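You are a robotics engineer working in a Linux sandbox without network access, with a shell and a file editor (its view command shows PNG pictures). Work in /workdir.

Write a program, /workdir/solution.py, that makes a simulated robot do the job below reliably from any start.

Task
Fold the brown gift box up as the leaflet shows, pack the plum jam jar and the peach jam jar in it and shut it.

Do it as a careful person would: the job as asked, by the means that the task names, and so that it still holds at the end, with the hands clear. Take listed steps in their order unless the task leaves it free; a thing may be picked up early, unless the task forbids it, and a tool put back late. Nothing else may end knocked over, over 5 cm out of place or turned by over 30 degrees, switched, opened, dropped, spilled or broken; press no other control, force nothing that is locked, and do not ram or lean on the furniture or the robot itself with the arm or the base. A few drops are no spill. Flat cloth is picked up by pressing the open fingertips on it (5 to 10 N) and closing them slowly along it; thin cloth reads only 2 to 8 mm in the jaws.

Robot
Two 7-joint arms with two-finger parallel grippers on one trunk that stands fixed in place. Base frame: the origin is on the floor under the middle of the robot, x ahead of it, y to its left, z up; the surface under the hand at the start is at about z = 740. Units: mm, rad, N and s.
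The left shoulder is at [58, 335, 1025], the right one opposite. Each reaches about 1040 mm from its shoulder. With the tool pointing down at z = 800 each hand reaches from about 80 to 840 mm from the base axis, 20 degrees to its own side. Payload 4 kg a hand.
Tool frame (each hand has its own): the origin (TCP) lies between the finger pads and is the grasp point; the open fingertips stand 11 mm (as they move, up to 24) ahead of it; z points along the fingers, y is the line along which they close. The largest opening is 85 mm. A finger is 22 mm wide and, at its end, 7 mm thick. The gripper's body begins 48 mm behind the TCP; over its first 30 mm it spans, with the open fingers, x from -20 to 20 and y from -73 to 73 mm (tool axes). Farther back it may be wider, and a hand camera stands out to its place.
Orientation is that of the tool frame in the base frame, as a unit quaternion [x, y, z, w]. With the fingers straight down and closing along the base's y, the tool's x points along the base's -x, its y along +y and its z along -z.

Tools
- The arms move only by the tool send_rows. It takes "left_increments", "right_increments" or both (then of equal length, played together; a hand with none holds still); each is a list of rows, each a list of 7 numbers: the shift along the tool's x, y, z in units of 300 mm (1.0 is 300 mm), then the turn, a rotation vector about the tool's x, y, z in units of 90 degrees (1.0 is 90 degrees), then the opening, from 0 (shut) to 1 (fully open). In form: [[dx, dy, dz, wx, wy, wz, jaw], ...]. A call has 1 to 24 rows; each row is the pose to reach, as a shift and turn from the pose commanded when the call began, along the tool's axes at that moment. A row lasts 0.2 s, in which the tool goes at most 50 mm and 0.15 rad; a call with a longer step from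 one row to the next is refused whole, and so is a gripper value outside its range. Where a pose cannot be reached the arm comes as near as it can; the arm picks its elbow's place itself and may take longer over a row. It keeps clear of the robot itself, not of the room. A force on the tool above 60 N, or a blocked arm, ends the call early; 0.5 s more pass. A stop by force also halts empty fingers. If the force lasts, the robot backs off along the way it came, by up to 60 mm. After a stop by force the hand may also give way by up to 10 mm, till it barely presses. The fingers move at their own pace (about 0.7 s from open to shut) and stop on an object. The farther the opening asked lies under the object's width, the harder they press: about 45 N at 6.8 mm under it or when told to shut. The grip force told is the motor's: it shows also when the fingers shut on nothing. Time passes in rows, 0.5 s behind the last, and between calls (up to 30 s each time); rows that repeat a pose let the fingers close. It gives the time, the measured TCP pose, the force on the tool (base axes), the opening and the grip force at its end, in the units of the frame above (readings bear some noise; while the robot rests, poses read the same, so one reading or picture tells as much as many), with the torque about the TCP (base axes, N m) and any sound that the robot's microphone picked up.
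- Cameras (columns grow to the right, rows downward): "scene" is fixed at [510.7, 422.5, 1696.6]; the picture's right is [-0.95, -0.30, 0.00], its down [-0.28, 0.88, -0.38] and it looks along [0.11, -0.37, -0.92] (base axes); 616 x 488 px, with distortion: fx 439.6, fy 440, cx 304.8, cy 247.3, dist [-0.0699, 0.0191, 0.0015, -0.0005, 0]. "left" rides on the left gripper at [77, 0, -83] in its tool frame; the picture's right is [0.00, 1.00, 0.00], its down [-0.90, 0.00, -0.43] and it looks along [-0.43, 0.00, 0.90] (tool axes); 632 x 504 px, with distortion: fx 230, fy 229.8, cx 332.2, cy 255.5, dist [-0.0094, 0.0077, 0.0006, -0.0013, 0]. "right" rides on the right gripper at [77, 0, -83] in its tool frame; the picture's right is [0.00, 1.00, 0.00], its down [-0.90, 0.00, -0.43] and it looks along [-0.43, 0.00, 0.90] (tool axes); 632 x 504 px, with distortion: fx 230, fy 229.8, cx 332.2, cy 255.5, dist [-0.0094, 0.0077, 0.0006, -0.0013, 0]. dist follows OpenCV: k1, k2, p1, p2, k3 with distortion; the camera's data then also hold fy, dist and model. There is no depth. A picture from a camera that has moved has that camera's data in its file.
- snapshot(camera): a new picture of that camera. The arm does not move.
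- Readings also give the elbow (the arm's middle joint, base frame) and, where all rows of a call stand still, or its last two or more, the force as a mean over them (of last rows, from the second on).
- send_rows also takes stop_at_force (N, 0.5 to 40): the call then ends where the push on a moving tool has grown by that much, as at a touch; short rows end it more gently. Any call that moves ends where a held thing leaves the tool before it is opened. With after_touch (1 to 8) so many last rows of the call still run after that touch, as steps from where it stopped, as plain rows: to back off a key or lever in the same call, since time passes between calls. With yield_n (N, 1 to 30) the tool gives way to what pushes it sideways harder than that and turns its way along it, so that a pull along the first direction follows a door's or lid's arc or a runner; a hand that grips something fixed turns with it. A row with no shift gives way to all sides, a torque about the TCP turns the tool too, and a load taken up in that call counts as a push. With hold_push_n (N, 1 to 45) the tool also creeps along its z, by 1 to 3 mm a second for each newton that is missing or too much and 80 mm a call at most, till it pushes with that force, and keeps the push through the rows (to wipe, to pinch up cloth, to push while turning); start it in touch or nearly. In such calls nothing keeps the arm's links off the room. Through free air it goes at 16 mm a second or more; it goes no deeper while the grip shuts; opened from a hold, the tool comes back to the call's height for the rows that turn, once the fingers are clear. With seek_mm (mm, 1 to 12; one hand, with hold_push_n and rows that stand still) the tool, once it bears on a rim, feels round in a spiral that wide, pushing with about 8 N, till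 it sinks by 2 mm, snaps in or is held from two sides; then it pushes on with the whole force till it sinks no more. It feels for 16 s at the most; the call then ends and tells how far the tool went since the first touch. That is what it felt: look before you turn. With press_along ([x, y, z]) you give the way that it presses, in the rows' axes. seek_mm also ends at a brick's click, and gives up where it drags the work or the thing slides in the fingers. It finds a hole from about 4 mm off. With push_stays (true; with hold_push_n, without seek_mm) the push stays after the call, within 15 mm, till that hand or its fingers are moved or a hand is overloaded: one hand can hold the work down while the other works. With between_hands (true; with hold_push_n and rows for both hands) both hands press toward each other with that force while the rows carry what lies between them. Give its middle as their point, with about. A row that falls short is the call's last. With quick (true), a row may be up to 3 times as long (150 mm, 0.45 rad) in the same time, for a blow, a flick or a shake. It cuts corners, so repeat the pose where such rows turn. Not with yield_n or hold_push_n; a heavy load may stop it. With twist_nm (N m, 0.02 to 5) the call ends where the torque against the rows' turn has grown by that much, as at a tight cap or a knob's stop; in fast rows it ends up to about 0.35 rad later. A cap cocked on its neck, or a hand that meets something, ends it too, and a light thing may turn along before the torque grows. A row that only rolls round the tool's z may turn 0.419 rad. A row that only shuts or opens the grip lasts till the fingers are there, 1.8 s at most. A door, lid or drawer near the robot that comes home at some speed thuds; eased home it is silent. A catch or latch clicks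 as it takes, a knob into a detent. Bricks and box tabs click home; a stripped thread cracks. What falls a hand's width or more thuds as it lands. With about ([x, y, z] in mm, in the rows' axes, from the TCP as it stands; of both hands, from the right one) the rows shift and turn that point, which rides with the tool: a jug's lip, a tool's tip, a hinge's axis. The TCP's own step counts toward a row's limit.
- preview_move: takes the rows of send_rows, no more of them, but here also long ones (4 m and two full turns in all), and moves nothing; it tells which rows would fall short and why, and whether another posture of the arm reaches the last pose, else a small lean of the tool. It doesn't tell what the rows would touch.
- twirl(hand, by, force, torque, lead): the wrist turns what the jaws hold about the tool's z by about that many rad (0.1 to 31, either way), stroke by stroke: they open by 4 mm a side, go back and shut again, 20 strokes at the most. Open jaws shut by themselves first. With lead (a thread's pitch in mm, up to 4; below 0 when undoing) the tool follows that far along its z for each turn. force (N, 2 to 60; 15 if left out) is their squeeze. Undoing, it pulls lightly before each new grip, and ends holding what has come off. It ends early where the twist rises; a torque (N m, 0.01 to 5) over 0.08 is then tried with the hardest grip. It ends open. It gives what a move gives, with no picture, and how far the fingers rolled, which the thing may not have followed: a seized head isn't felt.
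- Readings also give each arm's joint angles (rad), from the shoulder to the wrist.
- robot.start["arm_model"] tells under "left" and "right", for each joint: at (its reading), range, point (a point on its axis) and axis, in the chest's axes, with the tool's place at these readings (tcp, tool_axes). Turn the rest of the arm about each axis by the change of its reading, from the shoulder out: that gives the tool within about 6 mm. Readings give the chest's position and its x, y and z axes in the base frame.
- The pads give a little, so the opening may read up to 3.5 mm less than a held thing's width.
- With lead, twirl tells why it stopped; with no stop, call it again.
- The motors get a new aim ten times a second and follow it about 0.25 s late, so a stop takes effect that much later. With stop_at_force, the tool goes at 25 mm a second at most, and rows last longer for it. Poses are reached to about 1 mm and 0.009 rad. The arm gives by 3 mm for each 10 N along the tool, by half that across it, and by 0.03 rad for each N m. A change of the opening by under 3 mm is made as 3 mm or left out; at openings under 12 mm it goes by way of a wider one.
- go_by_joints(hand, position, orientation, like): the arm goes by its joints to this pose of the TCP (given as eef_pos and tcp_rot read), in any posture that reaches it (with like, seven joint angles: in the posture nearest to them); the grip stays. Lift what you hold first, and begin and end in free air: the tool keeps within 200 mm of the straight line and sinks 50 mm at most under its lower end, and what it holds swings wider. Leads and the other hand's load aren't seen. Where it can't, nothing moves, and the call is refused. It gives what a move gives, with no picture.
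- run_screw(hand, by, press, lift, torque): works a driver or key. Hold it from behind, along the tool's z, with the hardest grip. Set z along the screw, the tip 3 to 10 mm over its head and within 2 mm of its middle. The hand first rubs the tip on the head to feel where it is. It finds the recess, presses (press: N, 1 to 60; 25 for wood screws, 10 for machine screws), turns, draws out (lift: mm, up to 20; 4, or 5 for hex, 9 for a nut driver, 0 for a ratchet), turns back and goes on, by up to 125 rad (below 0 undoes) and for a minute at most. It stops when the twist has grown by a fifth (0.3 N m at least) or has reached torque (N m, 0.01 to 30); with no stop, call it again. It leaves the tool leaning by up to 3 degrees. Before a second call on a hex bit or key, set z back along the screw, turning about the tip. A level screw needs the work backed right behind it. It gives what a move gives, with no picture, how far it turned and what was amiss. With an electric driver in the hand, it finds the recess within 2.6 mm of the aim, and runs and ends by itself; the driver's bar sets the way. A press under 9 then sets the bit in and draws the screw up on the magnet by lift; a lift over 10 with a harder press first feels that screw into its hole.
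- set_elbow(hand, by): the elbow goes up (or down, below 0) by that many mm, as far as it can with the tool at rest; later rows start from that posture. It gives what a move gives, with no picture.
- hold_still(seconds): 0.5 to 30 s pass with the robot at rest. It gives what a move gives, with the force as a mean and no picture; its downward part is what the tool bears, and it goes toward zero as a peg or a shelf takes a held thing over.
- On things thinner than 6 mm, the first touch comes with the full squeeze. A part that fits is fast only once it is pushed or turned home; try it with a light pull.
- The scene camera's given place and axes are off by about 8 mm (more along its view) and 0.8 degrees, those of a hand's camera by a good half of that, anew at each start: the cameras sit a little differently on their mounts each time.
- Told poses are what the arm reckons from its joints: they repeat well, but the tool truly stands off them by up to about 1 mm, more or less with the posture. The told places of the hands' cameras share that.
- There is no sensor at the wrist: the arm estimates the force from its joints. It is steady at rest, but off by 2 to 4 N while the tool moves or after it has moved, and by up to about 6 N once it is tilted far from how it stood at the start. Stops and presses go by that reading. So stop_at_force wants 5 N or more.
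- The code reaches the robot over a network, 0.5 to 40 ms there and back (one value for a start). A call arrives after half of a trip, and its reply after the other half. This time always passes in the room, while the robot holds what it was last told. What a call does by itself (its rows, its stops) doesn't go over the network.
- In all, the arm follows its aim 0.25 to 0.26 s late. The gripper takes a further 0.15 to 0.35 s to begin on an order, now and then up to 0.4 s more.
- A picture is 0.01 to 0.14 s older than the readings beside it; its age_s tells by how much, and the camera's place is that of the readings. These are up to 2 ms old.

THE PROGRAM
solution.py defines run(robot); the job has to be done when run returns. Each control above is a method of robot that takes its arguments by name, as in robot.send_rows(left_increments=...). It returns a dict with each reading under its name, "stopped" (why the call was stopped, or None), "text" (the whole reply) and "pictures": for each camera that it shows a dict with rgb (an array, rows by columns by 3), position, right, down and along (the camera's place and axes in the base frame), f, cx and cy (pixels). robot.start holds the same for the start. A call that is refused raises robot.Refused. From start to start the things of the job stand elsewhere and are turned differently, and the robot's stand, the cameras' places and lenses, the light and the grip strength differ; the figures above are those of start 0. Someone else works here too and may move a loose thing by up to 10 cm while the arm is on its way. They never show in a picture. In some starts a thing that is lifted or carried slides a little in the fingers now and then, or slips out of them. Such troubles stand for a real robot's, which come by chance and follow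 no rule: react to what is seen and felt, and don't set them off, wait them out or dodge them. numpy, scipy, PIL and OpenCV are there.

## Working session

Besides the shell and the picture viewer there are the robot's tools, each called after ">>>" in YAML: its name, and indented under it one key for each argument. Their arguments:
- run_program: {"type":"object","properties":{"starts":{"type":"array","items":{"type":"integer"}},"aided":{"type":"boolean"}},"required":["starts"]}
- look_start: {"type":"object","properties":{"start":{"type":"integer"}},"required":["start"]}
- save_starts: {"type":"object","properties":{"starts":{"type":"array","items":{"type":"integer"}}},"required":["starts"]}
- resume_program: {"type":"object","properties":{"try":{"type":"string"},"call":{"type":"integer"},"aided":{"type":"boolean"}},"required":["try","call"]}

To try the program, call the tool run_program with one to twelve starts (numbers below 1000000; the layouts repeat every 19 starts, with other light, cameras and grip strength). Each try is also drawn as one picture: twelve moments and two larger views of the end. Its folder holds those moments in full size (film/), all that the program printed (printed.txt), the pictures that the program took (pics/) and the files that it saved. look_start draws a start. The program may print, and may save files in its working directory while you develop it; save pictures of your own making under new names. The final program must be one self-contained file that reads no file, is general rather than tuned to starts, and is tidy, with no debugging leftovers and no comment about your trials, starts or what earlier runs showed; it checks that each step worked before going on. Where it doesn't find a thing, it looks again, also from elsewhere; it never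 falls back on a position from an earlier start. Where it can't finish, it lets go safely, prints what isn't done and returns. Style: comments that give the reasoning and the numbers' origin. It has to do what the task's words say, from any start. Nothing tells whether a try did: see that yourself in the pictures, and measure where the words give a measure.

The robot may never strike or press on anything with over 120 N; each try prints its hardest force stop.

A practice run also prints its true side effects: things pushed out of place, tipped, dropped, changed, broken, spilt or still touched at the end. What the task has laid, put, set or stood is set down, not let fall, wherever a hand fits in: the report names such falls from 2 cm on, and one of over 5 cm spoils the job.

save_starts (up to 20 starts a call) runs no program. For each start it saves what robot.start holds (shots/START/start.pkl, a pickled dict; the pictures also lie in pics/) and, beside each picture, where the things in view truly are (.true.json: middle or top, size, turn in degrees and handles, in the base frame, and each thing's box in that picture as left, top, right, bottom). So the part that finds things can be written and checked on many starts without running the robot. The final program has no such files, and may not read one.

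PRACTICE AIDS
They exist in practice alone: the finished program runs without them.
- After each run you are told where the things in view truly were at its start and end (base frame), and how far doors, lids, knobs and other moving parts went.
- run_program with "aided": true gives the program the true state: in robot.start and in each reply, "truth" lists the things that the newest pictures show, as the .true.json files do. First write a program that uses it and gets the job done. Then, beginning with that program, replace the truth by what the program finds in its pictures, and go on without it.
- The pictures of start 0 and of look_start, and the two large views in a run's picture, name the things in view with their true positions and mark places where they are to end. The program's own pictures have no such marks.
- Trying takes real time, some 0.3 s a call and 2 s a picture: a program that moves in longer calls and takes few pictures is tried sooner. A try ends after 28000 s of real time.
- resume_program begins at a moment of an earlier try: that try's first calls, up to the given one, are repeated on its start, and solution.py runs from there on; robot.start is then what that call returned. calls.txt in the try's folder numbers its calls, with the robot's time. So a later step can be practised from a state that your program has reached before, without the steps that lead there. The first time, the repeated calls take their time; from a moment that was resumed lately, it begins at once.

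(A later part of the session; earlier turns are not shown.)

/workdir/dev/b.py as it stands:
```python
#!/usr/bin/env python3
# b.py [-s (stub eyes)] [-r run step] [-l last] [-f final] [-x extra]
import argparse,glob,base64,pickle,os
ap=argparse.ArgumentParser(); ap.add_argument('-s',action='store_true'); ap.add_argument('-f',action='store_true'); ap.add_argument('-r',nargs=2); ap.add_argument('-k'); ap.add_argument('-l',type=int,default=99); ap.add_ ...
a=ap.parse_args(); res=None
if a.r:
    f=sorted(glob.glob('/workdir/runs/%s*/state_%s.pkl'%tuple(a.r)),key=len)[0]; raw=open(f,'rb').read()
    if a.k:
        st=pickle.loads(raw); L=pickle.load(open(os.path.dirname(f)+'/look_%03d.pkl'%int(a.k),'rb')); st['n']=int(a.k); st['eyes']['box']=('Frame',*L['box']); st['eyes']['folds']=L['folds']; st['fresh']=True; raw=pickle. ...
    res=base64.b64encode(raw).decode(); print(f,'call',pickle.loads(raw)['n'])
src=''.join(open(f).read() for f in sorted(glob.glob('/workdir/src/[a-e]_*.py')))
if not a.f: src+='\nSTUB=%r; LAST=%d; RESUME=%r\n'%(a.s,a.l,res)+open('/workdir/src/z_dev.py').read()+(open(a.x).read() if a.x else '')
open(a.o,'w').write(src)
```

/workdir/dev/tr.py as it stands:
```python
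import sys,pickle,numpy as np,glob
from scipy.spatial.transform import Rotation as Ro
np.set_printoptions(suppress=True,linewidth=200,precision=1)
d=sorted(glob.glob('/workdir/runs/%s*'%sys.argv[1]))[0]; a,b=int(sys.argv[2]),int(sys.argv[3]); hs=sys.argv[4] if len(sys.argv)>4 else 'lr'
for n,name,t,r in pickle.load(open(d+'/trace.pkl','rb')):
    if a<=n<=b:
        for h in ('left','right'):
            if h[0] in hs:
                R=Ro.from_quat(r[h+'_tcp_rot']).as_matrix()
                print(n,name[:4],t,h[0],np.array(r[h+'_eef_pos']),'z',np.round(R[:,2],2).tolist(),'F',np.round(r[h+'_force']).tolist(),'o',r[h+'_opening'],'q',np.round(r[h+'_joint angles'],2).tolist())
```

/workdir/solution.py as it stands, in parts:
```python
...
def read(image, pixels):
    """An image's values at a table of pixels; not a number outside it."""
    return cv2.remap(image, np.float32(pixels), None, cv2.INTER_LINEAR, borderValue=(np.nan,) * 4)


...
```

```bash
cd /workdir && cat src/c_fit.py; sed -n '/def wings/,/^STEPS/p' src/e_job.py
```

```text
# --------------------------------------------------------------- fitting the box to pictures

# How card differs from the table in a picture's two channels, and how much such steps scatter.
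LEVEL_CARD, UPRIGHT_CARD, SCATTER = vec(0.08, 0.22), vec(0.28, -0.25), vec(0.06, 0.12)
MOUNT_PLAY = [5, 5, 7, 0.45, 0.45, 0.45]    # how far a hand's camera may sit off its told place


class View:
    """A picture freed of lens distortion, in two channels: tan, log(red / blue), and light,
    log(brightness). Steps in them do not depend on a camera's gain or colour cast. `mount` is
    how the camera sits off its told place: a shift and a turn in its own axes."""

    def __init__(self, picture, mount):
        self.mount = mount
        self.K = vec([picture['f'], 0, picture['cx']], [0, picture['fy'], picture['cy']], [0, 0, 1])
        self.position = vec(picture['position'])
        self.R = vec([picture[k] for k in ('right', 'down', 'along')]).T
        self.rgb = cv2.undistort(np.float32(picture['rgb']), self.K, vec(picture['dist'])) + 4
        channels = np.log(np.dstack([self.rgb[..., 0] / self.rgb[..., 2], self.rgb.mean(2)]))
        self.channels = cv2.GaussianBlur(channels, (0, 0), 0.7)
        self.blurred = cv2.GaussianBlur(channels, (0, 0), 1.6)
        self.wood = self.bare_wood()
        tan, light = np.moveaxis(self.channels - self.wood, 2, 0)
        self.gold = (tan > 0.65) & (light > -0.7)
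        # Gold lids and grey hands may hide card, and count neither for nor against it.
        plain = (tan > -0.15) & ~self.gold
        self.plain = cv2.erode(np.float32(plain), np.ones((5, 5)))
        # From 1 to -1: how much a pixel looks like card, be it in shade or in full light.
        self.card = plain * np.maximum(np.tanh((tan - 0.15 * light - 0.13) / 0.05),
                                       np.tanh((light + np.minimum(tan, 0.1) - 0.15) / 0.1) / 2)

    def bare_wood(self):
        """Over the middle of the table, dark hands apart, most pixels show wood; more of the rest
        show card, which is more tan, than grey things."""
        pixels = grid(range(4, self.rgb.shape[1], 8), range(4, self.rgb.shape[0], 8), 1)[..., :2]
        off = np.abs(self.meet(pixels, TABLE) - (570, 100, TABLE)) / (150, 450, 1)
        middle = off.max(-1) <= max(1, np.percentile(off.max(-1), 2))
        tan, light = read(self.blurred, pixels)[middle].T
        bright = light > np.percentile(light, 80) - 0.5
        wood = np.percentile(tan[bright], 40)
        return vec(wood, np.median(light[bright & (np.abs(tan - wood) < 0.03)]))

    @property
    def eye(self):
        return self.position + self.R @ self.mount[:3]

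    @property
    def matrix(self):
        return self.R @ rotation(np.radians(self.mount[3:])) @ self.K.T

    def project(self, points):
        p = (points - self.eye) @ self.matrix
        return p[..., :2] / np.maximum(p[..., 2:], 1e-3)

    def meet(self, pixels, z):
        """Where the rays through these pixels come down to this height."""
        rays = np.insert(pixels, 2, 1, -1) @ np.linalg.inv(self.matrix)
        return self.eye + rays * (z - self.eye[2]) / np.minimum(rays[..., 2:], -1e-3)


def grid(xs, ys, z):
    return np.dstack(np.broadcast_arrays(vec(xs)[:, None], vec(ys), z))


def read(image, pixels):
    """An image's values at a table of pixels; not a number outside it."""
    return cv2.remap(image, np.float32(pixels), None, cv2.INTER_LINEAR, borderValue=(np.nan,) * 4)


class Outline:
    """Points 6 mm apart round all panels of the flat blank, and the panels' borders as lines."""

    def __init__(self):
        rows, self.borders = [], np.zeros((len(PANELS), 10, 3))
        for k, (_, _, _, corners) in enumerate(PANELS.values()):
            corners = vec(corners)
            for i, (a, b) in enumerate(zip(corners, np.roll(corners, -1, 0))):
                out = unit((b - a)[::-1] * (1, -1))
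                out *= np.sign(out @ (a - corners.mean(0)))
                self.borders[k, i] = *out, -out @ a
                n = int(np.linalg.norm(b - a) / 6)
                rows += [(k, *(a + (b - a) * (j + 1) / (n + 1)), *out) for j in range(n)]
        rows = vec(rows)
        self.panel = rows[:, 0].astype(int)
        self.points = np.c_[rows[:, 1:3], np.full(len(rows), CARD / 2)]
        self.outward = np.c_[rows[:, 3:], np.zeros(len(rows))]


OUTLINE = Outline()


def placements(box, folds):
    """Rotations and shifts of all panels, in the base frame."""
    Rs, shifts = zip(*[placement(name, folds) for name in PANELS])
    return box.R @ vec(Rs), box.world(shifts)


def placed(places, panel, points):
    return np.einsum('nij,nj->ni', places[0][panel], points) + places[1][panel]


class Edges:
    """The points of the outline at which a camera ought to see a step, and those steps."""

    def __init__(self, view, places):
        (Rs, shifts), panel = places, OUTLINE.panel
        eyes = np.einsum('pji,pj->pi', Rs, view.eye - shifts) - CARD / 2 * UP

        def seen_beside(offset):
            """Which panel the ray past each point meets first (-1: none), and how far along."""
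            beside = placed(places, panel, OUTLINE.points + offset * OUTLINE.outward)
            rays = (beside - view.eye) @ Rs
            depth = -eyes[:, None, 2] / (rays[..., 2] + 1e-9)
            hits = eyes[:, None] + depth[..., None] * rays + UP
            within = (OUTLINE.borders @ hits.transpose(0, 2, 1)).max(1) <= 0
            depth = np.where(within & (depth > 0), depth, np.inf)
            return np.where(np.isfinite(depth.min(0)), depth.argmin(0), -1), depth.min(0)

        facing = np.sign(eyes[:, 2])
        level = np.clip(facing * Rs[:, 2, 2], 0, 1)[:, None]
        looks = np.vstack([UPRIGHT_CARD + level * (LEVEL_CARD - UPRIGHT_CARD), [0, 0]])
        behind, depth = seen_beside(2)
        cut_shows = ((eyes[panel] - OUTLINE.points) * OUTLINE.outward).sum(1) > 0
        cut_lit = (Rs[panel, 2] * OUTLINE.outward).sum(1) > 0.7
        # Before other card, which may be in shadow, the surest mark is a cut edge that faces up.
        rim = cut_shows & cut_lit & (level[panel, 0] < 0.3) & (behind >= 0) & (depth > 1.02)
        step = (looks[panel] - np.where(rim[:, None], LEVEL_CARD, looks[behind])) / SCATTER
        strength = np.linalg.norm(step, axis=1)
        # Inside corners are left out (depth under 1): soft shadows blur them.
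        keep = (seen_beside(-2)[0] == panel) & (strength > 1) & (depth > 1)
        # Where a dark cut edge shows beside an upright face, the step lies at the far face.
        face = facing[panel] * np.where(cut_shows & ~cut_lit & (level[panel, 0] < 0.7), -1, 1)

        self.view, self.panel, self.rim = view, panel[keep], rim[keep, None]
        self.points = (OUTLINE.points + CARD / 2 * face[:, None] * UP)[keep]
        self.mix = step[keep] / SCATTER / strength[keep, None] ** 2
        self.pixels = view.project(self.placed(places))
        outward = OUTLINE.outward[keep]
        along, out = [view.project(placed(places, self.panel, self.points + d)) - self.pixels
                      for d in (np.cross(outward, UP), outward)]
        length = np.linalg.norm(along, axis=1) + 1e-9
        across = along[:, ::-1] * (1, -1) / length[:, None]
        width = (across * out).sum(1)
        self.across = across * np.sign(width)[:, None]
        # Points that crowd in the picture share their say; faces that are seen edge-on have none.
        facing = np.minimum(np.abs(width) / 0.1, 1)
        crowd = np.exp(-cdist(self.pixels, self.pixels, 'sqeuclidean') / 12) @ facing
        self.size = facing / np.maximum(crowd, 1)
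        self.worth = self.size * np.nan_to_num(read(view.plain, self.pixels[None])[0])

    def placed(self, places):
        return placed(places, self.panel, self.points)

    def response(self, image, pixels, width):
        """The steps across sets of pixels, as shares of those foreseen."""
        inner, outer = [read(image, pixels + s * width * self.across) for s in (-1, 1)]
        return np.nan_to_num(((inner - outer) * self.mix).sum(-1))

    def votes(self, pixels=None):
        """Up to 1 for a point that lies within some 3 pixels of its step, else 0 or less."""
        pixels = (self.pixels[None] if pixels is None else pixels) - 1.5 * self.rim * self.across
        return np.tanh(2 * self.response(self.view.blurred, pixels, 2.5))

    def match(self, reach):
        """Looks across each point for its step. Gives the pixels found, and their weights."""
        offsets = np.arange(-reach, reach + 0.1, 0.25)[:, None]
        pixels = self.pixels + offsets[..., None] * self.across
        response = self.response(self.view.channels, pixels, 1)
        nearest = (np.tanh(2 * response) * np.exp(-0.5 * (offsets / reach) ** 2)).argmax(0)
        response *= np.abs(offsets - offsets[nearest, 0]) <= 2
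        peak = response.max(0)
        mass = np.maximum(response - 0.7 * peak, 1e-12)
        found = (mass * offsets).sum(0) / mass.sum(0)
        sure = np.clip((peak - 0.12) / 0.25, 0, 1) * (np.abs(found) < reach - 0.5)
        return self.pixels + found[:, None] * self.across, sure * self.worth


def cover(view, places):
    """How much card the picture shows where the panels are, in pixels."""
    drawn = np.zeros(view.card.shape, np.uint8)
    for (_, _, _, corners), R, shift in zip(PANELS.values(), *places):
        pixels = view.project(np.c_[corners, np.full(len(corners), CARD / 2)] @ R.T + shift)
        cv2.fillConvexPoly(drawn, np.int32(16 * np.clip(pixels, -2000, 2000)), 1, shift=4)
    return view.card[drawn > 0].sum()


def agreement(views, box, folds):
    """Points that find their step count for a guess, those that find none count against it.
    Each stands for some 40 pixels of area."""
    places = placements(box, folds)
    return sum((np.maximum(e.votes()[0], 0) - 0.3) @ e.worth + cover(e.view, places) / 40
               for e in (Edges(view, places) for view in views))


def share_seen(views, box, folds, names=PANELS):
    """The share of these panels' edges that the pictures bear out."""
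    found = total = 1e-9
    for view in views:
        edges = Edges(view, placements(box, folds))
        worth = edges.worth * np.isin(edges.panel, [list(PANELS).index(name) for name in names])
        found, total = found + (edges.votes()[0] > 0.35) @ worth, total + worth.sum()
    return found / total


def search_place(views, box, folds, reach, turns, pitch=5, unsure=()):
    """Tries all places on a grid round `box`. Panels that hang on `unsure` folds are left out."""
    def certain(name):
        return name is None or (name not in unsure and certain(PANELS[name][0]))

    offsets = np.arange(-reach, reach + 1, pitch)
    shifts = vec([(x, y, 0) for x in offsets for y in offsets])
    best = -np.inf, box
    for angle in turns:
        frame = Frame(*box.origin[:2], box.yaw + angle)
        places, score = placements(frame, folds), 0
        for view in views:
            edges = Edges(view, places)
            worth = edges.size * vec([certain(name) for name in PANELS])[edges.panel]
            score += edges.votes(view.project(edges.placed(places) + shifts[:, None])) @ worth
        found = score.max(), Frame(*(frame.origin + shifts[score.argmax()])[:2], frame.yaw)
        best = max(best, found, key=lambda entry: entry[0])
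    return best[1]


def search_folds(views, box, folds, expected):
    """Sweeps these folds through the angles at which they can rest, from where they were and from
    where they are expected. A fold that is hidden comes out as expected."""
    def score(guess):
        return agreement(views, box, guess) - sum(min(abs(guess[name] - angle) / 6, 5)
                                                  for name, angle in expected.items())

    results = []
    for guess in ({**folds, **expected}, folds)[:len(expected)]:
        for name in list(expected) * min(2, len(expected)):
            angles = range(0, 93, 3) if PANELS[name][0] == 'base' else range(-30, 102, 3)
            guess = max([guess] + [{**guess, name: a} for a in angles], key=score)
        results.append(guess)
    return max(results, key=score)


def refine(views, box, folds, leeway, reaches, mounts=()):
    """Least squares on the distances to the steps found. `leeway` names the folds that are fitted,
    and how far each may be off. The `mounts` are fitted in place."""
    def state(x):
        for k, mount in enumerate(mounts):
            mount[:] = x[3 + len(leeway) + 6 * k:][:6]
        return Frame(*x[:3]), {**folds, **dict(zip(leeway, x[3:]))}

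    def misses(x):
        places = placements(*state(x))
        return np.concatenate([((e.view.project(e.placed(places)) - found) * e.across).sum(1)
                               for e, (found, _) in zip(edges, matches)])

    x = np.concatenate([[*box.origin[:2], box.yaw], [folds[name] for name in leeway], *mounts])
    guess = np.r_[x[:3 + len(leeway)], np.zeros(6 * len(mounts))]
    stiffness = np.r_[20, 20, 10, list(leeway.values()), MOUNT_PLAY * len(mounts)] ** -2.0
    for reach in reaches:
        edges = [Edges(view, placements(*state(x))) for view in views]
        matches = [e.match(reach) for e in edges]
        slopes = np.column_stack([(misses(x + nudge) - misses(x - nudge)) / 0.1
                                  for nudge in 0.05 * np.eye(len(x))])
        for _ in range(5):
            miss = misses(x)
            # Neighbouring points err alike, so each counts as good to 1.5 pixels only.
            weight = np.concatenate([sure for _, sure in matches]) / 1.5 ** 2
            weight /= 1 + (4 * miss / reach) ** 2
            x = x - np.linalg.solve((slopes.T * weight) @ slopes + np.diag(stiffness),
                                    (slopes.T * weight) @ miss + stiffness * (x - guess))
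    return state(x)
    def wings(self):
        """While a wing is folded, the other hand steadies the lid, by its tuck flap if need be."""
        def tuck():
            hinge, out, _ = crease('tuck', {'back': 89, 'tuck': self.fold('tuck') - 3})
            return closing(pinch(self.box, hinge + 37 * out - side * 46 * RIGHT,
                                 side * sind(80) * RIGHT - cosd(80) * out, -out), 20)

        def stroke():
            self.sweep(hand, wing_stroke(self.box, side, self.fold(wing)), 15 * side * RIGHT)

        for hand in HANDS * 2:
            side, holder = SIDE[hand], OTHER[hand]
            wing = 'wing', side
            # Under 84 degrees a wing comes down on the side wall instead of inside it.
            if self.fold(wing) >= 84:
                continue
            if holder not in self.holding:
                self.take(holder, 'the tuck flap', tuck, 10)
                # Jaws that open wider would drag the wing under them open as they leave.
                self.holding[holder] = self.holding[holder][0], 12
                self.look()
            self.attempt(f'fold in the {hand} wing', lambda: self.fold(wing) >= 84, stroke, [hand],
                         {wing: 87}, enough=lambda: self.fold(wing) > 75)
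            self.withdraw(holder)
            self.look(self.as_before('tuck', *WINGS))
        if min(map(self.fold, WINGS)) < 75:
            raise Missed('a wing has opened again')

    def shut(self):
        """The tuck flap's end clears the front wall only if the flap is bent past 105 degrees. One
        finger bends it to 118 and so takes the lid down as well. With the flap's end inside, the
        jaws open and the other finger goes on."""
        def hold_box():
            """Level fingers bear on the side wall's top, outside the wing's way."""
            top = finger_on(self.box, vec(89.5, -20, 66), DOWN, lean(85, 0), UP + 0.6 * BACK)
            self.approach({'right': top.moved(4 * UP)})
            self.holding['right'] = top.moved(4 * UP), 0
            self.press('right', top, 20)

        def stroke():
            hold_box()
            now, way = max(self.fold('lid'), 0), []
            if now < 62:
                way = [saddle(self.box, max(lid, now), tuck) for lid, tuck in (
                    (0, min(66, self.fold('tuck') - 10)), (0, 80), (3, 88), (8, 96), (15, 104),
                    (22, 112), (30, 118), (38, 118), (46, 118), (52, 118), (58, 118), (62, 116),
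                    (65, 114))]
            way += [on_lid(self.box, lid, y, jaw) for lid, y, jaw in (
                (66, 1, 51), (68, 1, 58), (70, 1, 65), (73, 1, 72), (76, 1, 79), (80, 1, 85),
                (85, 0, 85), (90, 0, 85))]
            self.approach({'left': way[0] if now < 62 else way[0].back(8)})
            self.rig.go('left', *[pose for pose in way[1:] for _ in range(2)], step=8)
            # A lid that goes down freely pushes back with under 10 N.
            if self.rig.force('left')[2] > 22:
                raise Missed('the lid is blocked')
            self.press('left', way[-1], 14)
            self.rig.wait(2)
            self.rig.go('left', way[-1].back(20), step=5)

        # Under a lid that lies level, a flap that stayed outside lies nearly level too.
        flaps = dict.fromkeys(('tuck', *WINGS), 88)
        self.attempt('shut the lid', lambda: self.fold('lid') > 85, stroke, HANDS,
                     {'lid': 91, **flaps})
        if min(map(self.fold, flaps)) < 35:
            raise Stuck('a flap of the lid has stayed outside')


STEPS = {
```

```bash
cd /workdir && python3 dev/b.py -r 066_start107 c242
```

```text
/workdir/runs/066_start107/state_c242.pkl call 242
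```

>>> resume_program:
  try: "066_start107"
  call: 242
  aided: true

```text
start 107: the program ran to its end; ended at 682 s after 32 calls; force stops 0; side effects: none; picture: runs/073_start107/film.png
truly, at the start (base frame, mm): brown gift box middle [551.0, -33.0, 741.0], turned -54.0 degrees; plum jam jar middle [529.0, -266.0, 763.0], turned -124.0 degrees; brown gift box inside top [555.0, -31.0, 743.0], turned -54.0 degrees; peach jam jar middle [621.0, -261.0, 763.0], turned -94.0 degrees; brown gift box left back ear middle [554.0, 108.0, 741.0], turned to 0.0 degrees (shut 90.0, open 0.0); brown gift box left outer wall middle [479.0, 68.0, 741.0], turned to -0.0 degrees (shut 90.0, open 0.0); brown gift box left wall top middle [458.0, 97.0, 741.0], turned to 0.0 degrees (shut 90.0, open 0.0); brown gift box left inner wall middle [439.0, 125.0, 741.0], turned to 0.0 degrees (shut 90.0, open 0.0); brown gift box back wall middle [621.0, 16.0, 741.0], turned to -0.0 degrees (shut 90.0, open 0.0); brown gift box left lid wing middle [628.0, 151.0, 741.0], turned to 0.0 degrees (shut 90.0, open 0.0); brown gift box left front ear middle [417.0, 10.0, 741.0], turned to -0.0 degrees (shut 90.0, open 0.0); brown gift box lid middle [689.0, 65.0, 741.0], turned to -0.0 degrees (shut 90.0, open 0.0); brown gift box right front ear middle [549.0, -175.0, 741.0], turned to -0.0 degrees (shut 90.0, open 0.0); brown gift box front wall middle [482.0, -83.0, 741.0], turned to 0.0 degrees (shut 90.0, open 0.0); brown gift box tuck flap middle [755.0, 112.0, 741.0], turned to -0.0 degrees (shut 90.0, open 0.0); brown gift box right back ear middle [686.0, -77.0, 741.0], turned to 0.0 degrees (shut 90.0, open 0.0)
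truly, at the end (base frame, mm): brown gift box right wall top middle [524.0, 140.0, 805.0], turned to 80.3 degrees (shut 90.0, open 0.0); brown gift box left wall top middle [523.0, 321.0, 805.0], turned to 81.7 degrees (shut 90.0, open 0.0); brown gift box right outer wall middle [524.0, 137.0, 773.0], turned to 89.6 degrees (shut 90.0, open 0.0); brown gift box left outer wall middle [523.0, 324.0, 773.0], turned to 89.6 degrees (shut 90.0, open 0.0); brown gift box right lid wing middle [525.0, 148.0, 779.0], turned to 89.1 degrees (shut 90.0, open 0.0); brown gift box right inner wall middle [524.0, 144.0, 775.0], turned to 99.0 degrees (shut 90.0, open 0.0); brown gift box left lid wing middle [524.0, 312.0, 779.0], turned to 90.3 degrees (shut 90.0, open 0.0); brown gift box left inner wall middle [523.0, 317.0, 775.0], turned to 97.6 degrees (shut 90.0, open 0.0); brown gift box lid middle [524.0, 230.0, 803.0], turned to 90.9 degrees (shut 90.0, open 0.0); brown gift box tuck flap middle [472.0, 230.0, 773.0], turned to 88.7 degrees (shut 90.0, open 0.0); brown gift box front wall middle [469.0, 230.0, 773.0], turned to 89.2 degrees (shut 90.0, open 0.0); brown gift box back wall middle [577.0, 231.0, 773.0], turned to 91.2 degrees (shut 90.0, open 0.0)
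truly, parts that move: brown gift box left back ear turns from 90 (shut) to 0 (open) degrees: 0 at the start, 0 to 89.5 on the way, 89.5 at the end; brown gift box left outer wall turns from 90 (shut) to 0 (open) degrees: -0 at the start, -0 to 89.6 on the way, 89.6 at the end; brown gift box left wall top turns from 90 (shut) to 0 (open) degrees: 0 at the start, 0 to 81.7 on the way, 81.7 at the end; brown gift box left inner wall turns from 90 (shut) to 0 (open) degrees: 0 at the start, 0 to 97.6 on the way, 97.6 at the end; brown gift box back wall turns from 90 (shut) to 0 (open) degrees: -0 at the start, -0 to 91.2 on the way, 91.2 at the end; brown gift box left lid wing turns from 90 (shut) to 0 (open) degrees: 0 at the start, 0 to 152.6 on the way, 90.3 at the end; brown gift box left front ear turns from 90 (shut) to 0 (open) degrees: -0 at the start, -0 to 89.5 on the way, 89.5 at the end; brown gift box lid turns from 90 (shut) to 0 (open) degrees: -0 at the start, -1.2 to 91.3 on the way, 90.9 at the end
The jars are packed and the box is shut.
END 681.7 clicks 0 [274]
```

```bash
cd /workdir && cat runs/073*/log.txt | cut -c1-150; python3 dev/tr.py 073 243 265 r | cut -c1-150 | head -12
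```

```text
STEP 9 wings [242] t=606
  look[248] (525 231 -90) err(-0.8 1.6 -0.2) sh95
  look[256] (525 231 -90) err(-0.8 1.1 -0.0) sh96 lW=92/90
  look[259] (525 231 -90) err(-1.0 0.9 -0.3) sh95 TUC=86 lW=92/90 rW=89/89
STEP 10 shut [259] t=645
   NOTE[267] stopped in row 7 (left hand): the held thing left the tool; the commanded pose is now the measured one
  look[274] (524 232 -90) err(-1.3 0.9 -0.1) sh90 LID=91/91 TUC=88/89 lW=66/90 rW=87/89
The jars are packed and the box is shut.
END 681.7 clicks 0 [274]
243 send 609.1 r [530.8 102.5 915.9] z [0.17, 0.98, -0.03] F [2.0, -3.0, 1.0] o 20.0 q [0.26, 1.06, -0.05, 1.86, -2.0, 1.41, 1.25]
245 send 613.0 r [541.4 161.3 915.2] z [0.17, 0.99, -0.02] F [2.0, -3.0, 3.0] o 19.6 q [0.35, 1.09, -0.09, 1.74, -2.09, 1.32, 1.21]
246 send 614.9 r [541.5 160.8 914.7] z [0.17, 0.99, -0.02] F [2.0, -4.0, 3.0] o 3.3 q [0.35, 1.09, -0.09, 1.75, -2.09, 1.32, 1.21]
247 send 615.9 r [541.  160.8 913.5] z [0.17, 0.99, -0.02] F [2.0, -5.0, 10.0] o 3.3 q [0.35, 1.09, -0.09, 1.75, -2.09, 1.33, 1.23]
249 go_b 618.0 r [541.  160.8 913.3] z [0.17, 0.98, -0.02] F [2.0, -4.0, 10.0] o 3.3 q [0.35, 1.1, -0.09, 1.74, -2.09, 1.33, 1.23]
250 send 619.7 r [541.  160.8 913.3] z [0.17, 0.99, -0.02] F [3.0, -3.0, 10.0] o 3.3 q [0.35, 1.1, -0.09, 1.74, -2.09, 1.33, 1.23]
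251 send 622.6 r [541.  160.8 913.3] z [0.17, 0.99, -0.02] F [2.0, -4.0, 10.0] o 3.3 q [0.35, 1.1, -0.09, 1.74, -2.09, 1.33, 1.23]
252 send 624.7 r [541.3 160.8 913.3] z [0.17, 0.99, -0.02] F [3.0, -3.0, 10.0] o 3.3 q [0.35, 1.1, -0.09, 1.74, -2.09, 1.33, 1.23]
253 hold 631.2 r [541.3 160.8 913.3] z [0.17, 0.99, -0.02] F [3.0, -3.0, 10.0] o 3.3 q [0.35, 1.1, -0.09, 1.74, -2.09, 1.33, 1.23]
254 send 633.1 r [541.  160.8 913.3] z [0.17, 0.99, -0.02] F [2.0, -4.0, 10.0] o 3.3 q [0.35, 1.1, -0.09, 1.74, -2.09, 1.33, 1.23]
255 send 636.6 r [541.  160.8 913.3] z [0.17, 0.99, -0.02] F [2.0, -3.0, 10.0] o 3.3 q [0.35, 1.1, -0.09, 1.74, -2.09, 1.33, 1.23]
257 send 644.7 r [504.8  28.3 901.9] z [0.0, 0.77, -0.64] F [1.0, -2.0, 1.0] o 85.1 q [0.48, 0.7, 0.32, 1.8, -1.39, 1.07, 2.33]
```

```bash
cd /workdir && python3 dev/b.py -f && awk 'length>100{print FILENAME": "FNR}' solution.py; wc -l solution.py; grep -n -i -E "open\(|pickle|truth|import |start [0-9]|trial|debug" solution.py; python3 -m pyflakes solution.py 2>&1 | head; python3 -c "import ast;ast.parse(open('solution.py').read())"; md5sum solution.py; cp solution.py /tmp/final_074.py
```

```text
1569 solution.py
9:import cv2
10:import numpy as np
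11:from scipy.spatial.distance import cdist
12:from scipy.spatial.transform import Rotation
python3.13: No module named pyflakes
7b95481c7de97324fb8f7536ae6199a4  solution.py
```

>>> run_program:
  starts: [200,201,202,203,204,205,206,207,208,209,213,214]

```text
start 200: the program ran to its end; ended at 685 s after 274 calls; force stops 0; side effects: none; picture: runs/074_start200/film.png
truly, at the start (base frame, mm): brown gift box middle [415.0, 189.0, 741.0], turned -98.0 degrees; plum jam jar middle [357.0, -161.0, 763.0], turned -84.0 degrees; brown gift box inside top [419.0, 188.0, 743.0], turned -98.0 degrees; peach jam jar middle [476.0, -112.0, 763.0], turned -92.0 degrees; brown gift box left wall top middle [438.0, 347.0, 741.0], turned to 0.0 degrees (shut 90.0, open 0.0); brown gift box left inner wall middle [443.0, 381.0, 741.0], turned to 0.0 degrees (shut 90.0, open 0.0); brown gift box left outer wall middle [433.0, 312.0, 741.0], turned to -0.0 degrees (shut 90.0, open 0.0); brown gift box left back ear middle [515.0, 289.0, 741.0], turned to 0.0 degrees (shut 90.0, open 0.0); brown gift box left front ear middle [348.0, 313.0, 741.0], turned to -0.0 degrees (shut 90.0, open 0.0); brown gift box left lid wing middle [598.0, 268.0, 741.0], turned to 0.0 degrees (shut 90.0, open 0.0); brown gift box back wall middle [500.0, 176.0, 741.0], turned to -0.0 degrees (shut 90.0, open 0.0); brown gift box front wall middle [331.0, 201.0, 741.0], turned to 0.0 degrees (shut 90.0, open 0.0); brown gift box lid middle [583.0, 164.0, 741.0], turned to -0.0 degrees (shut 90.0, open 0.0); brown gift box right inner wall middle [387.0, -3.0, 741.0], turned to 0.0 degrees (shut 90.0, open 0.0); brown gift box right wall top middle [392.0, 30.0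, 741.0], turned to 0.0 degrees (shut 90.0, open 0.0); brown gift box tuck flap middle [662.0, 152.0, 741.0], turned to -0.0 degrees (shut 90.0, open 0.0)
truly, at the end (base frame, mm): brown gift box right wall top middle [498.0, 136.0, 805.0], turned to 80.3 degrees (shut 90.0, open 0.0); brown gift box left wall top middle [492.0, 316.0, 805.0], turned to 82.2 degrees (shut 90.0, open 0.0); brown gift box right outer wall middle [498.0, 133.0, 773.0], turned to 89.6 degrees (shut 90.0, open 0.0); brown gift box left outer wall middle [492.0, 320.0, 773.0], turned to 89.6 degrees (shut 90.0, open 0.0); brown gift box right lid wing middle [498.0, 144.0, 779.0], turned to 89.1 degrees (shut 90.0, open 0.0); brown gift box right inner wall middle [498.0, 140.0, 775.0], turned to 99.0 degrees (shut 90.0, open 0.0); brown gift box left lid wing middle [494.0, 309.0, 779.0], turned to 89.1 degrees (shut 90.0, open 0.0); brown gift box left inner wall middle [492.0, 313.0, 774.0], turned to 97.0 degrees (shut 90.0, open 0.0); brown gift box lid middle [495.0, 226.0, 802.0], turned to 91.1 degrees (shut 90.0, open 0.0); brown gift box tuck flap middle [444.0, 225.0, 772.0], turned to 88.5 degrees (shut 90.0, open 0.0); brown gift box front wall middle [441.0, 225.0, 773.0], turned to 89.2 degrees (shut 90.0, open 0.0); brown gift box back wall middle [548.0, 228.0, 773.0], turned to 91.2 degrees (shut 90.0, open 0.0); gift box leaflet middle [828.0, 115.0, 873.0], turned -86.0 degrees
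truly, parts that move: brown gift box left wall top turns from 90 (shut) to 0 (open) degrees: 0 at the start, 0 to 99.1 on the way, 82.2 at the end; brown gift box left inner wall turns from 90 (shut) to 0 (open) degrees: 0 at the start, 0 to 109.7 on the way, 97 at the end; brown gift box left outer wall turns from 90 (shut) to 0 (open) degrees: -0 at the start, -0 to 90.4 on the way, 89.6 at the end; brown gift box left back ear turns from 90 (shut) to 0 (open) degrees: 0 at the start, -36.8 to 144.5 on the way, 89.5 at the end; brown gift box left front ear turns from 90 (shut) to 0 (open) degrees: -0 at the start, -4 to 149.1 on the way, 89.5 at the end; brown gift box left lid wing turns from 90 (shut) to 0 (open) degrees: 0 at the start, 0 to 144.9 on the way, 89.1 at the end; brown gift box back wall turns from 90 (shut) to 0 (open) degrees: -0 at the start, -0 to 148.3 on the way, 91.2 at the end; brown gift box front wall turns from 90 (shut) to 0 (open) degrees: 0 at the start, 0 to 136.7 on the way, 89.2 at the end
The jars are packed and the box is shut.

start 201: the program ran to its end; ended at 654 s after 266 calls; force stops 0; side effects: none; picture: runs/074_start201/film.png
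truly, at the start (base frame, mm): brown gift box middle [610.0, 213.0, 741.0], turned -120.0 degrees; plum jam jar middle [541.0, -97.0, 763.0], turned -97.0 degrees; brown gift box inside top [614.0, 211.0, 743.0], turned -120.0 degrees; peach jam jar middle [639.0, -162.0, 763.0], turned -104.0 degrees; brown gift box front wall middle [537.0, 256.0, 741.0], turned to 0.0 degrees (shut 90.0, open 0.0); brown gift box right front ear middle [480.0, 157.0, 741.0], turned to -0.0 degrees (shut 90.0, open 0.0); brown gift box right inner wall middle [512.0, 45.0, 741.0], turned to 0.0 degrees (shut 90.0, open 0.0); brown gift box right wall top middle [530.0, 75.0, 741.0], turned to 0.0 degrees (shut 90.0, open 0.0); brown gift box right outer wall middle [547.0, 105.0, 741.0], turned to -0.0 degrees (shut 90.0, open 0.0); brown gift box right back ear middle [625.0, 72.0, 741.0], turned to 0.0 degrees (shut 90.0, open 0.0); brown gift box left front ear middle [595.0, 354.0, 741.0], turned to -0.0 degrees (shut 90.0, open 0.0); brown gift box right lid wing middle [704.0, 36.0, 741.0], turned to 0.0 degrees (shut 90.0, open 0.0); brown gift box back wall middle [684.0, 170.0, 741.0], turned to -0.0 degrees (shut 90.0, open 0.0); brown gift box left outer wall middle [674.0, 321.0, 741.0], turned to -0.0 degrees (shut 90.0, open 0.0); brown gift box left wall top middle [691.0, 351.0, 741.0], turned to 0.0 degrees (shut 90.0, open 0.0); brown gift box left back ear middle [740.0, 269.0, 741.0], turned to 0.0 degrees (shut 90.0, open 0.0)
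truly, at the end (base frame, mm): brown gift box right wall top middle [523.0, 139.0, 805.0], turned to 80.6 degrees (shut 90.0, open 0.0); brown gift box left wall top middle [523.0, 319.0, 805.0], turned to 82.3 degrees (shut 90.0, open 0.0); brown gift box right outer wall middle [523.0, 136.0, 773.0], turned to 89.6 degrees (shut 90.0, open 0.0); brown gift box left outer wall middle [523.0, 323.0, 773.0], turned to 89.6 degrees (shut 90.0, open 0.0); brown gift box right lid wing middle [524.0, 147.0, 779.0], turned to 89.1 degrees (shut 90.0, open 0.0); brown gift box left lid wing middle [524.0, 311.0, 779.0], turned to 89.1 degrees (shut 90.0, open 0.0); brown gift box right inner wall middle [523.0, 143.0, 775.0], turned to 98.6 degrees (shut 90.0, open 0.0); brown gift box left inner wall middle [523.0, 315.0, 774.0], turned to 97.0 degrees (shut 90.0, open 0.0); brown gift box lid middle [523.0, 229.0, 802.0], turned to 91.2 degrees (shut 90.0, open 0.0); brown gift box tuck flap middle [472.0, 229.0, 772.0], turned to 88.4 degrees (shut 90.0, open 0.0); brown gift box front wall middle [469.0, 229.0, 773.0], turned to 89.2 degrees (shut 90.0, open 0.0); brown gift box back wall middle [577.0, 229.0, 773.0], turned to 91.2 degrees (shut 90.0, open 0.0)
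truly, parts that move: brown gift box front wall turns from 90 (shut) to 0 (open) degrees: 0 at the start, 0 to 136.1 on the way, 89.2 at the end; brown gift box right front ear turns from 90 (shut) to 0 (open) degrees: -0 at the start, -3.1 to 145.6 on the way, 89.5 at the end; brown gift box right inner wall turns from 90 (shut) to 0 (open) degrees: 0 at the start, -0.2 to 109.3 on the way, 98.6 at the end; brown gift box right wall top turns from 90 (shut) to 0 (open) degrees: 0 at the start, 0 to 99.4 on the way, 80.6 at the end; brown gift box right outer wall turns from 90 (shut) to 0 (open) degrees: -0 at the start, -0 to 90.3 on the way, 89.6 at the end; brown gift box right back ear turns from 90 (shut) to 0 (open) degrees: 0 at the start, -16 to 145.8 on the way, 89.5 at the end; brown gift box left front ear turns from 90 (shut) to 0 (open) degrees: -0 at the start, -3.1 to 146.6 on the way, 89.5 at the end; brown gift box right lid wing turns from 90 (shut) to 0 (open) degrees: 0 at the start, 0 to 149.3 on the way, 89.1 at the end
The jars are packed and the box is shut.

start 202: the program ran to its end; ended at 660 s after 267 calls; force stops 0; side effects: none; picture: runs/074_start202/film.png
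truly, at the start (base frame, mm): brown gift box middle [551.0, -33.0, 741.0], turned -54.0 degrees; plum jam jar middle [529.0, -266.0, 763.0], turned -124.0 degrees; brown gift box inside top [555.0, -31.0, 743.0], turned -54.0 degrees; peach jam jar middle [621.0, -261.0, 763.0], turned -94.0 degrees; brown gift box right front ear middle [549.0, -175.0, 741.0], turned to -0.0 degrees (shut 90.0, open 0.0); brown gift box right inner wall middle [664.0, -191.0, 741.0], turned to 0.0 degrees (shut 90.0, open 0.0); brown gift box left inner wall middle [439.0, 125.0, 741.0], turned to 0.0 degrees (shut 90.0, open 0.0); brown gift box left wall top middle [458.0, 97.0, 741.0], turned to 0.0 degrees (shut 90.0, open 0.0); brown gift box left outer wall middle [479.0, 68.0, 741.0], turned to -0.0 degrees (shut 90.0, open 0.0); brown gift box right wall top middle [644.0, -164.0, 741.0], turned to 0.0 degrees (shut 90.0, open 0.0); brown gift box left front ear middle [417.0, 10.0, 741.0], turned to -0.0 degrees (shut 90.0, open 0.0); brown gift box left back ear middle [554.0, 108.0, 741.0], turned to 0.0 degrees (shut 90.0, open 0.0); brown gift box right outer wall middle [624.0, -135.0, 741.0], turned to -0.0 degrees (shut 90.0, open 0.0); brown gift box left lid wing middle [628.0, 151.0, 741.0], turned to 0.0 degrees (shut 90.0, open 0.0); brown gift box front wall middle [482.0, -83.0, 741.0], turned to 0.0 degrees (shut 90.0, open 0.0); brown gift box back wall middle [621.0, 16.0, 741.0], turned to -0.0 degrees (shut 90.0, open 0.0)
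truly, at the end (base frame, mm): brown gift box left wall top middle [525.0, 316.0, 805.0], turned to 82.1 degrees (shut 90.0, open 0.0); brown gift box right wall top middle [523.0, 136.0, 805.0], turned to 82.5 degrees (shut 90.0, open 0.0); brown gift box left outer wall middle [525.0, 320.0, 773.0], turned to 89.6 degrees (shut 90.0, open 0.0); brown gift box left lid wing middle [526.0, 309.0, 779.0], turned to 89.1 degrees (shut 90.0, open 0.0); brown gift box left inner wall middle [525.0, 313.0, 774.0], turned to 97.1 degrees (shut 90.0, open 0.0); brown gift box right outer wall middle [523.0, 133.0, 773.0], turned to 89.6 degrees (shut 90.0, open 0.0); brown gift box right lid wing middle [524.0, 144.0, 779.0], turned to 89.1 degrees (shut 90.0, open 0.0); brown gift box right inner wall middle [523.0, 140.0, 774.0], turned to 96.8 degrees (shut 90.0, open 0.0); brown gift box lid middle [524.0, 226.0, 802.0], turned to 91.2 degrees (shut 90.0, open 0.0); brown gift box tuck flap middle [473.0, 227.0, 772.0], turned to 88.4 degrees (shut 90.0, open 0.0); brown gift box front wall middle [470.0, 227.0, 773.0], turned to 89.2 degrees (shut 90.0, open 0.0); brown gift box back wall middle [577.0, 225.0, 773.0], turned to 91.2 degrees (shut 90.0, open 0.0)
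truly, parts that move: brown gift box right front ear turns from 90 (shut) to 0 (open) degrees: -0 at the start, -2.6 to 147.1 on the way, 89.5 at the end; brown gift box right inner wall turns from 90 (shut) to 0 (open) degrees: 0 at the start, -0.1 to 109.8 on the way, 96.8 at the end; brown gift box left inner wall turns from 90 (shut) to 0 (open) degrees: 0 at the start, 0 to 108.7 on the way, 97.1 at the end; brown gift box left wall top turns from 90 (shut) to 0 (open) degrees: 0 at the start, -0.1 to 99.3 on the way, 82.1 at the end; brown gift box left outer wall turns from 90 (shut) to 0 (open) degrees: -0 at the start, -0 to 90.4 on the way, 89.6 at the end; brown gift box right wall top turns from 90 (shut) to 0 (open) degrees: 0 at the start, 0 to 98.8 on the way, 82.5 at the end; brown gift box left front ear turns from 90 (shut) to 0 (open) degrees: -0 at the start, -2.6 to 152.6 on the way, 89.5 at the end; brown gift box left back ear turns from 90 (shut) to 0 (open) degrees: 0 at the start, -37.2 to 148.7 on the way, 89.5 at the end
The jars are packed and the box is shut.

start 203: the program ran to its end; ended at 642 s after 254 calls; force stops 0; side effects: none; picture: runs/074_start203/film.png
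truly, at the start (base frame, mm): brown gift box middle [517.0, 136.0, 741.0], turned -99.0 degrees; plum jam jar middle [453.0, -160.0, 763.0], turned -112.0 degrees; brown gift box inside top [521.0, 135.0, 743.0], turned -99.0 degrees; peach jam jar middle [600.0, -118.0, 763.0], turned -58.0 degrees; brown gift box right inner wall middle [485.0, -56.0, 741.0], turned to 0.0 degrees (shut 90.0, open 0.0); brown gift box right wall top middle [491.0, -22.0, 741.0], turned to 0.0 degrees (shut 90.0, open 0.0); brown gift box right outer wall middle [496.0, 12.0, 741.0], turned to -0.0 degrees (shut 90.0, open 0.0); brown gift box right back ear middle [581.0, 10.0, 741.0], turned to 0.0 degrees (shut 90.0, open 0.0); brown gift box front wall middle [433.0, 149.0, 741.0], turned to 0.0 degrees (shut 90.0, open 0.0); brown gift box left front ear middle [452.0, 262.0, 741.0], turned to -0.0 degrees (shut 90.0, open 0.0); brown gift box right front ear middle [415.0, 37.0, 741.0], turned to -0.0 degrees (shut 90.0, open 0.0); brown gift box right lid wing middle [667.0, 4.0, 741.0], turned to 0.0 degrees (shut 90.0, open 0.0); brown gift box left outer wall middle [537.0, 259.0, 741.0], turned to -0.0 degrees (shut 90.0, open 0.0); brown gift box left wall top middle [543.0, 293.0, 741.0], turned to 0.0 degrees (shut 90.0, open 0.0); brown gift box back wall middle [601.0, 122.0, 741.0], turned to -0.0 degrees (shut 90.0, open 0.0); brown gift box left inner wall middle [548.0, 327.0, 741.0], turned to 0.0 degrees (shut 90.0, open 0.0)
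truly, at the end (base frame, mm): brown gift box right wall top middle [493.0, 137.0, 805.0], turned to 81.1 degrees (shut 90.0, open 0.0); brown gift box left wall top middle [493.0, 317.0, 805.0], turned to 80.8 degrees (shut 90.0, open 0.0); brown gift box left outer wall middle [493.0, 320.0, 773.0], turned to 89.6 degrees (shut 90.0, open 0.0); brown gift box right outer wall middle [493.0, 133.0, 773.0], turned to 89.6 degrees (shut 90.0, open 0.0); brown gift box left lid wing middle [494.0, 309.0, 779.0], turned to 89.1 degrees (shut 90.0, open 0.0); brown gift box right lid wing middle [494.0, 144.0, 779.0], turned to 89.1 degrees (shut 90.0, open 0.0); brown gift box left inner wall middle [493.0, 313.0, 775.0], turned to 98.5 degrees (shut 90.0, open 0.0); brown gift box right inner wall middle [493.0, 140.0, 775.0], turned to 98.2 degrees (shut 90.0, open 0.0); brown gift box lid middle [493.0, 227.0, 802.0], turned to 91.3 degrees (shut 90.0, open 0.0); brown gift box front wall middle [439.0, 226.0, 773.0], turned to 89.2 degrees (shut 90.0, open 0.0); brown gift box tuck flap middle [442.0, 226.0, 772.0], turned to 88.3 degrees (shut 90.0, open 0.0); brown gift box back wall middle [546.0, 227.0, 773.0], turned to 91.2 degrees (shut 90.0, open 0.0)
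truly, parts that move: brown gift box right inner wall turns from 90 (shut) to 0 (open) degrees: 0 at the start, 0 to 106.7 on the way, 98.2 at the end; brown gift box right wall top turns from 90 (shut) to 0 (open) degrees: 0 at the start, 0 to 99.3 on the way, 81.1 at the end; brown gift box right outer wall turns from 90 (shut) to 0 (open) degrees: -0 at the start, -0 to 90.4 on the way, 89.6 at the end; brown gift box right back ear turns from 90 (shut) to 0 (open) degrees: 0 at the start, -18.6 to 147.8 on the way, 89.5 at the end; brown gift box front wall turns from 90 (shut) to 0 (open) degrees: 0 at the start, 0 to 136.3 on the way, 89.2 at the end; brown gift box left front ear turns from 90 (shut) to 0 (open) degrees: -0 at the start, -3.4 to 152 on the way, 89.5 at the end; brown gift box right front ear turns from 90 (shut) to 0 (open) degrees: -0 at the start, -3.4 to 147.1 on the way, 89.5 at the end; brown gift box right lid wing turns from 90 (shut) to 0 (open) degrees: 0 at the start, -0.7 to 149.8 on the way, 89.1 at the end
The jars are packed and the box is shut.

start 204: the program ran to its end; ended at 665 s after 267 calls; force stops 0; side effects: none; picture: runs/074_start204/film.png
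truly, at the start (base frame, mm): brown gift box middle [496.0, 129.0, 741.0], turned -114.0 degrees; plum jam jar middle [518.0, -163.0, 763.0], turned -79.0 degrees; brown gift box inside top [500.0, 127.0, 743.0], turned -114.0 degrees; peach jam jar middle [597.0, -106.0, 763.0], turned -112.0 degrees; brown gift box left outer wall middle [548.0, 243.0, 741.0], turned to -0.0 degrees (shut 90.0, open 0.0); brown gift box left front ear middle [466.0, 267.0, 741.0], turned to -0.0 degrees (shut 90.0, open 0.0); brown gift box front wall middle [419.0, 164.0, 741.0], turned to 0.0 degrees (shut 90.0, open 0.0); brown gift box left wall top middle [562.0, 275.0, 741.0], turned to 0.0 degrees (shut 90.0, open 0.0); brown gift box left back ear middle [620.0, 198.0, 741.0], turned to 0.0 degrees (shut 90.0, open 0.0); brown gift box back wall middle [575.0, 94.0, 741.0], turned to -0.0 degrees (shut 90.0, open 0.0); brown gift box left inner wall middle [576.0, 306.0, 741.0], turned to 0.0 degrees (shut 90.0, open 0.0); brown gift box right outer wall middle [445.0, 15.0, 741.0], turned to -0.0 degrees (shut 90.0, open 0.0); brown gift box left lid wing middle [694.0, 155.0, 741.0], turned to 0.0 degrees (shut 90.0, open 0.0); brown gift box right front ear middle [373.0, 59.0, 741.0], turned to -0.0 degrees (shut 90.0, open 0.0); brown gift box lid middle [651.0, 59.0, 741.0], turned to -0.0 degrees (shut 90.0, open 0.0); brown gift box right inner wall middle [417.0, -48.0, 741.0], turned to 0.0 degrees (shut 90.0, open 0.0)
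truly, at the end (base frame, mm): brown gift box left wall top middle [494.0, 315.0, 805.0], turned to 82.6 degrees (shut 90.0, open 0.0); brown gift box right wall top middle [492.0, 134.0, 805.0], turned to 82.2 degrees (shut 90.0, open 0.0); brown gift box left outer wall middle [494.0, 318.0, 773.0], turned to 89.6 degrees (shut 90.0, open 0.0); brown gift box right outer wall middle [492.0, 131.0, 773.0], turned to 89.6 degrees (shut 90.0, open 0.0); brown gift box left lid wing middle [495.0, 307.0, 779.0], turned to 89.1 degrees (shut 90.0, open 0.0); brown gift box right lid wing middle [493.0, 142.0, 779.0], turned to 89.1 degrees (shut 90.0, open 0.0); brown gift box left inner wall middle [494.0, 311.0, 774.0], turned to 96.7 degrees (shut 90.0, open 0.0); brown gift box right inner wall middle [492.0, 138.0, 774.0], turned to 97.0 degrees (shut 90.0, open 0.0); brown gift box lid middle [493.0, 225.0, 802.0], turned to 91.2 degrees (shut 90.0, open 0.0); brown gift box tuck flap middle [442.0, 225.0, 772.0], turned to 88.4 degrees (shut 90.0, open 0.0); brown gift box front wall middle [439.0, 225.0, 773.0], turned to 89.2 degrees (shut 90.0, open 0.0); brown gift box back wall middle [546.0, 224.0, 773.0], turned to 91.2 degrees (shut 90.0, open 0.0)
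truly, parts that move: brown gift box left outer wall turns from 90 (shut) to 0 (open) degrees: -0 at the start, -0 to 90.4 on the way, 89.6 at the end; brown gift box left front ear turns from 90 (shut) to 0 (open) degrees: -0 at the start, -1.6 to 153.5 on the way, 89.5 at the end; brown gift box front wall turns from 90 (shut) to 0 (open) degrees: 0 at the start, 0 to 135.2 on the way, 89.2 at the end; brown gift box left wall top turns from 90 (shut) to 0 (open) degrees: 0 at the start, 0 to 99.2 on the way, 82.6 at the end; brown gift box left back ear turns from 90 (shut) to 0 (open) degrees: 0 at the start, -38.1 to 149.5 on the way, 89.5 at the end; brown gift box back wall turns from 90 (shut) to 0 (open) degrees: -0 at the start, -0 to 150.3 on the way, 91.2 at the end; brown gift box left inner wall turns from 90 (shut) to 0 (open) degrees: 0 at the start, 0 to 105.3 on the way, 96.7 at the end; brown gift box right outer wall turns from 90 (shut) to 0 (open) degrees: -0 at the start, -0 to 90 on the way, 89.6 at the end
The jars are packed and the box is shut.

start 205: the program ran to its end; ended at 656 s after 272 calls; force stops 0; side effects: none; picture: runs/074_start205/film.png
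truly, at the start (base frame, mm): brown gift box middle [559.0, 3.0, 741.0], turned -59.0 degrees; plum jam jar middle [538.0, -201.0, 763.0], turned -101.0 degrees; brown gift box inside top [562.0, 5.0, 743.0], turned -59.0 degrees; peach jam jar middle [646.0, -244.0, 763.0], turned -77.0 degrees; brown gift box left outer wall middle [495.0, 111.0, 741.0], turned to -0.0 degrees (shut 90.0, open 0.0); brown gift box left back ear middle [573.0, 144.0, 741.0], turned to 0.0 degrees (shut 90.0, open 0.0); brown gift box left wall top middle [477.0, 141.0, 741.0], turned to 0.0 degrees (shut 90.0, open 0.0); brown gift box left inner wall middle [459.0, 170.0, 741.0], turned to 0.0 degrees (shut 90.0, open 0.0); brown gift box left front ear middle [428.0, 58.0, 741.0], turned to -0.0 degrees (shut 90.0, open 0.0); brown gift box back wall middle [633.0, 47.0, 741.0], turned to -0.0 degrees (shut 90.0, open 0.0); brown gift box left lid wing middle [651.0, 181.0, 741.0], turned to 0.0 degrees (shut 90.0, open 0.0); brown gift box front wall middle [486.0, -40.0, 741.0], turned to 0.0 degrees (shut 90.0, open 0.0); brown gift box lid middle [704.0, 90.0, 741.0], turned to -0.0 degrees (shut 90.0, open 0.0); brown gift box right back ear middle [690.0, -51.0, 741.0], turned to 0.0 degrees (shut 90.0, open 0.0); brown gift box right front ear middle [545.0, -137.0, 741.0], turned to -0.0 degrees (shut 90.0, open 0.0); brown gift box tuck flap middle [773.0, 131.0, 741.0], turned to -0.0 degrees (shut 90.0, open 0.0)
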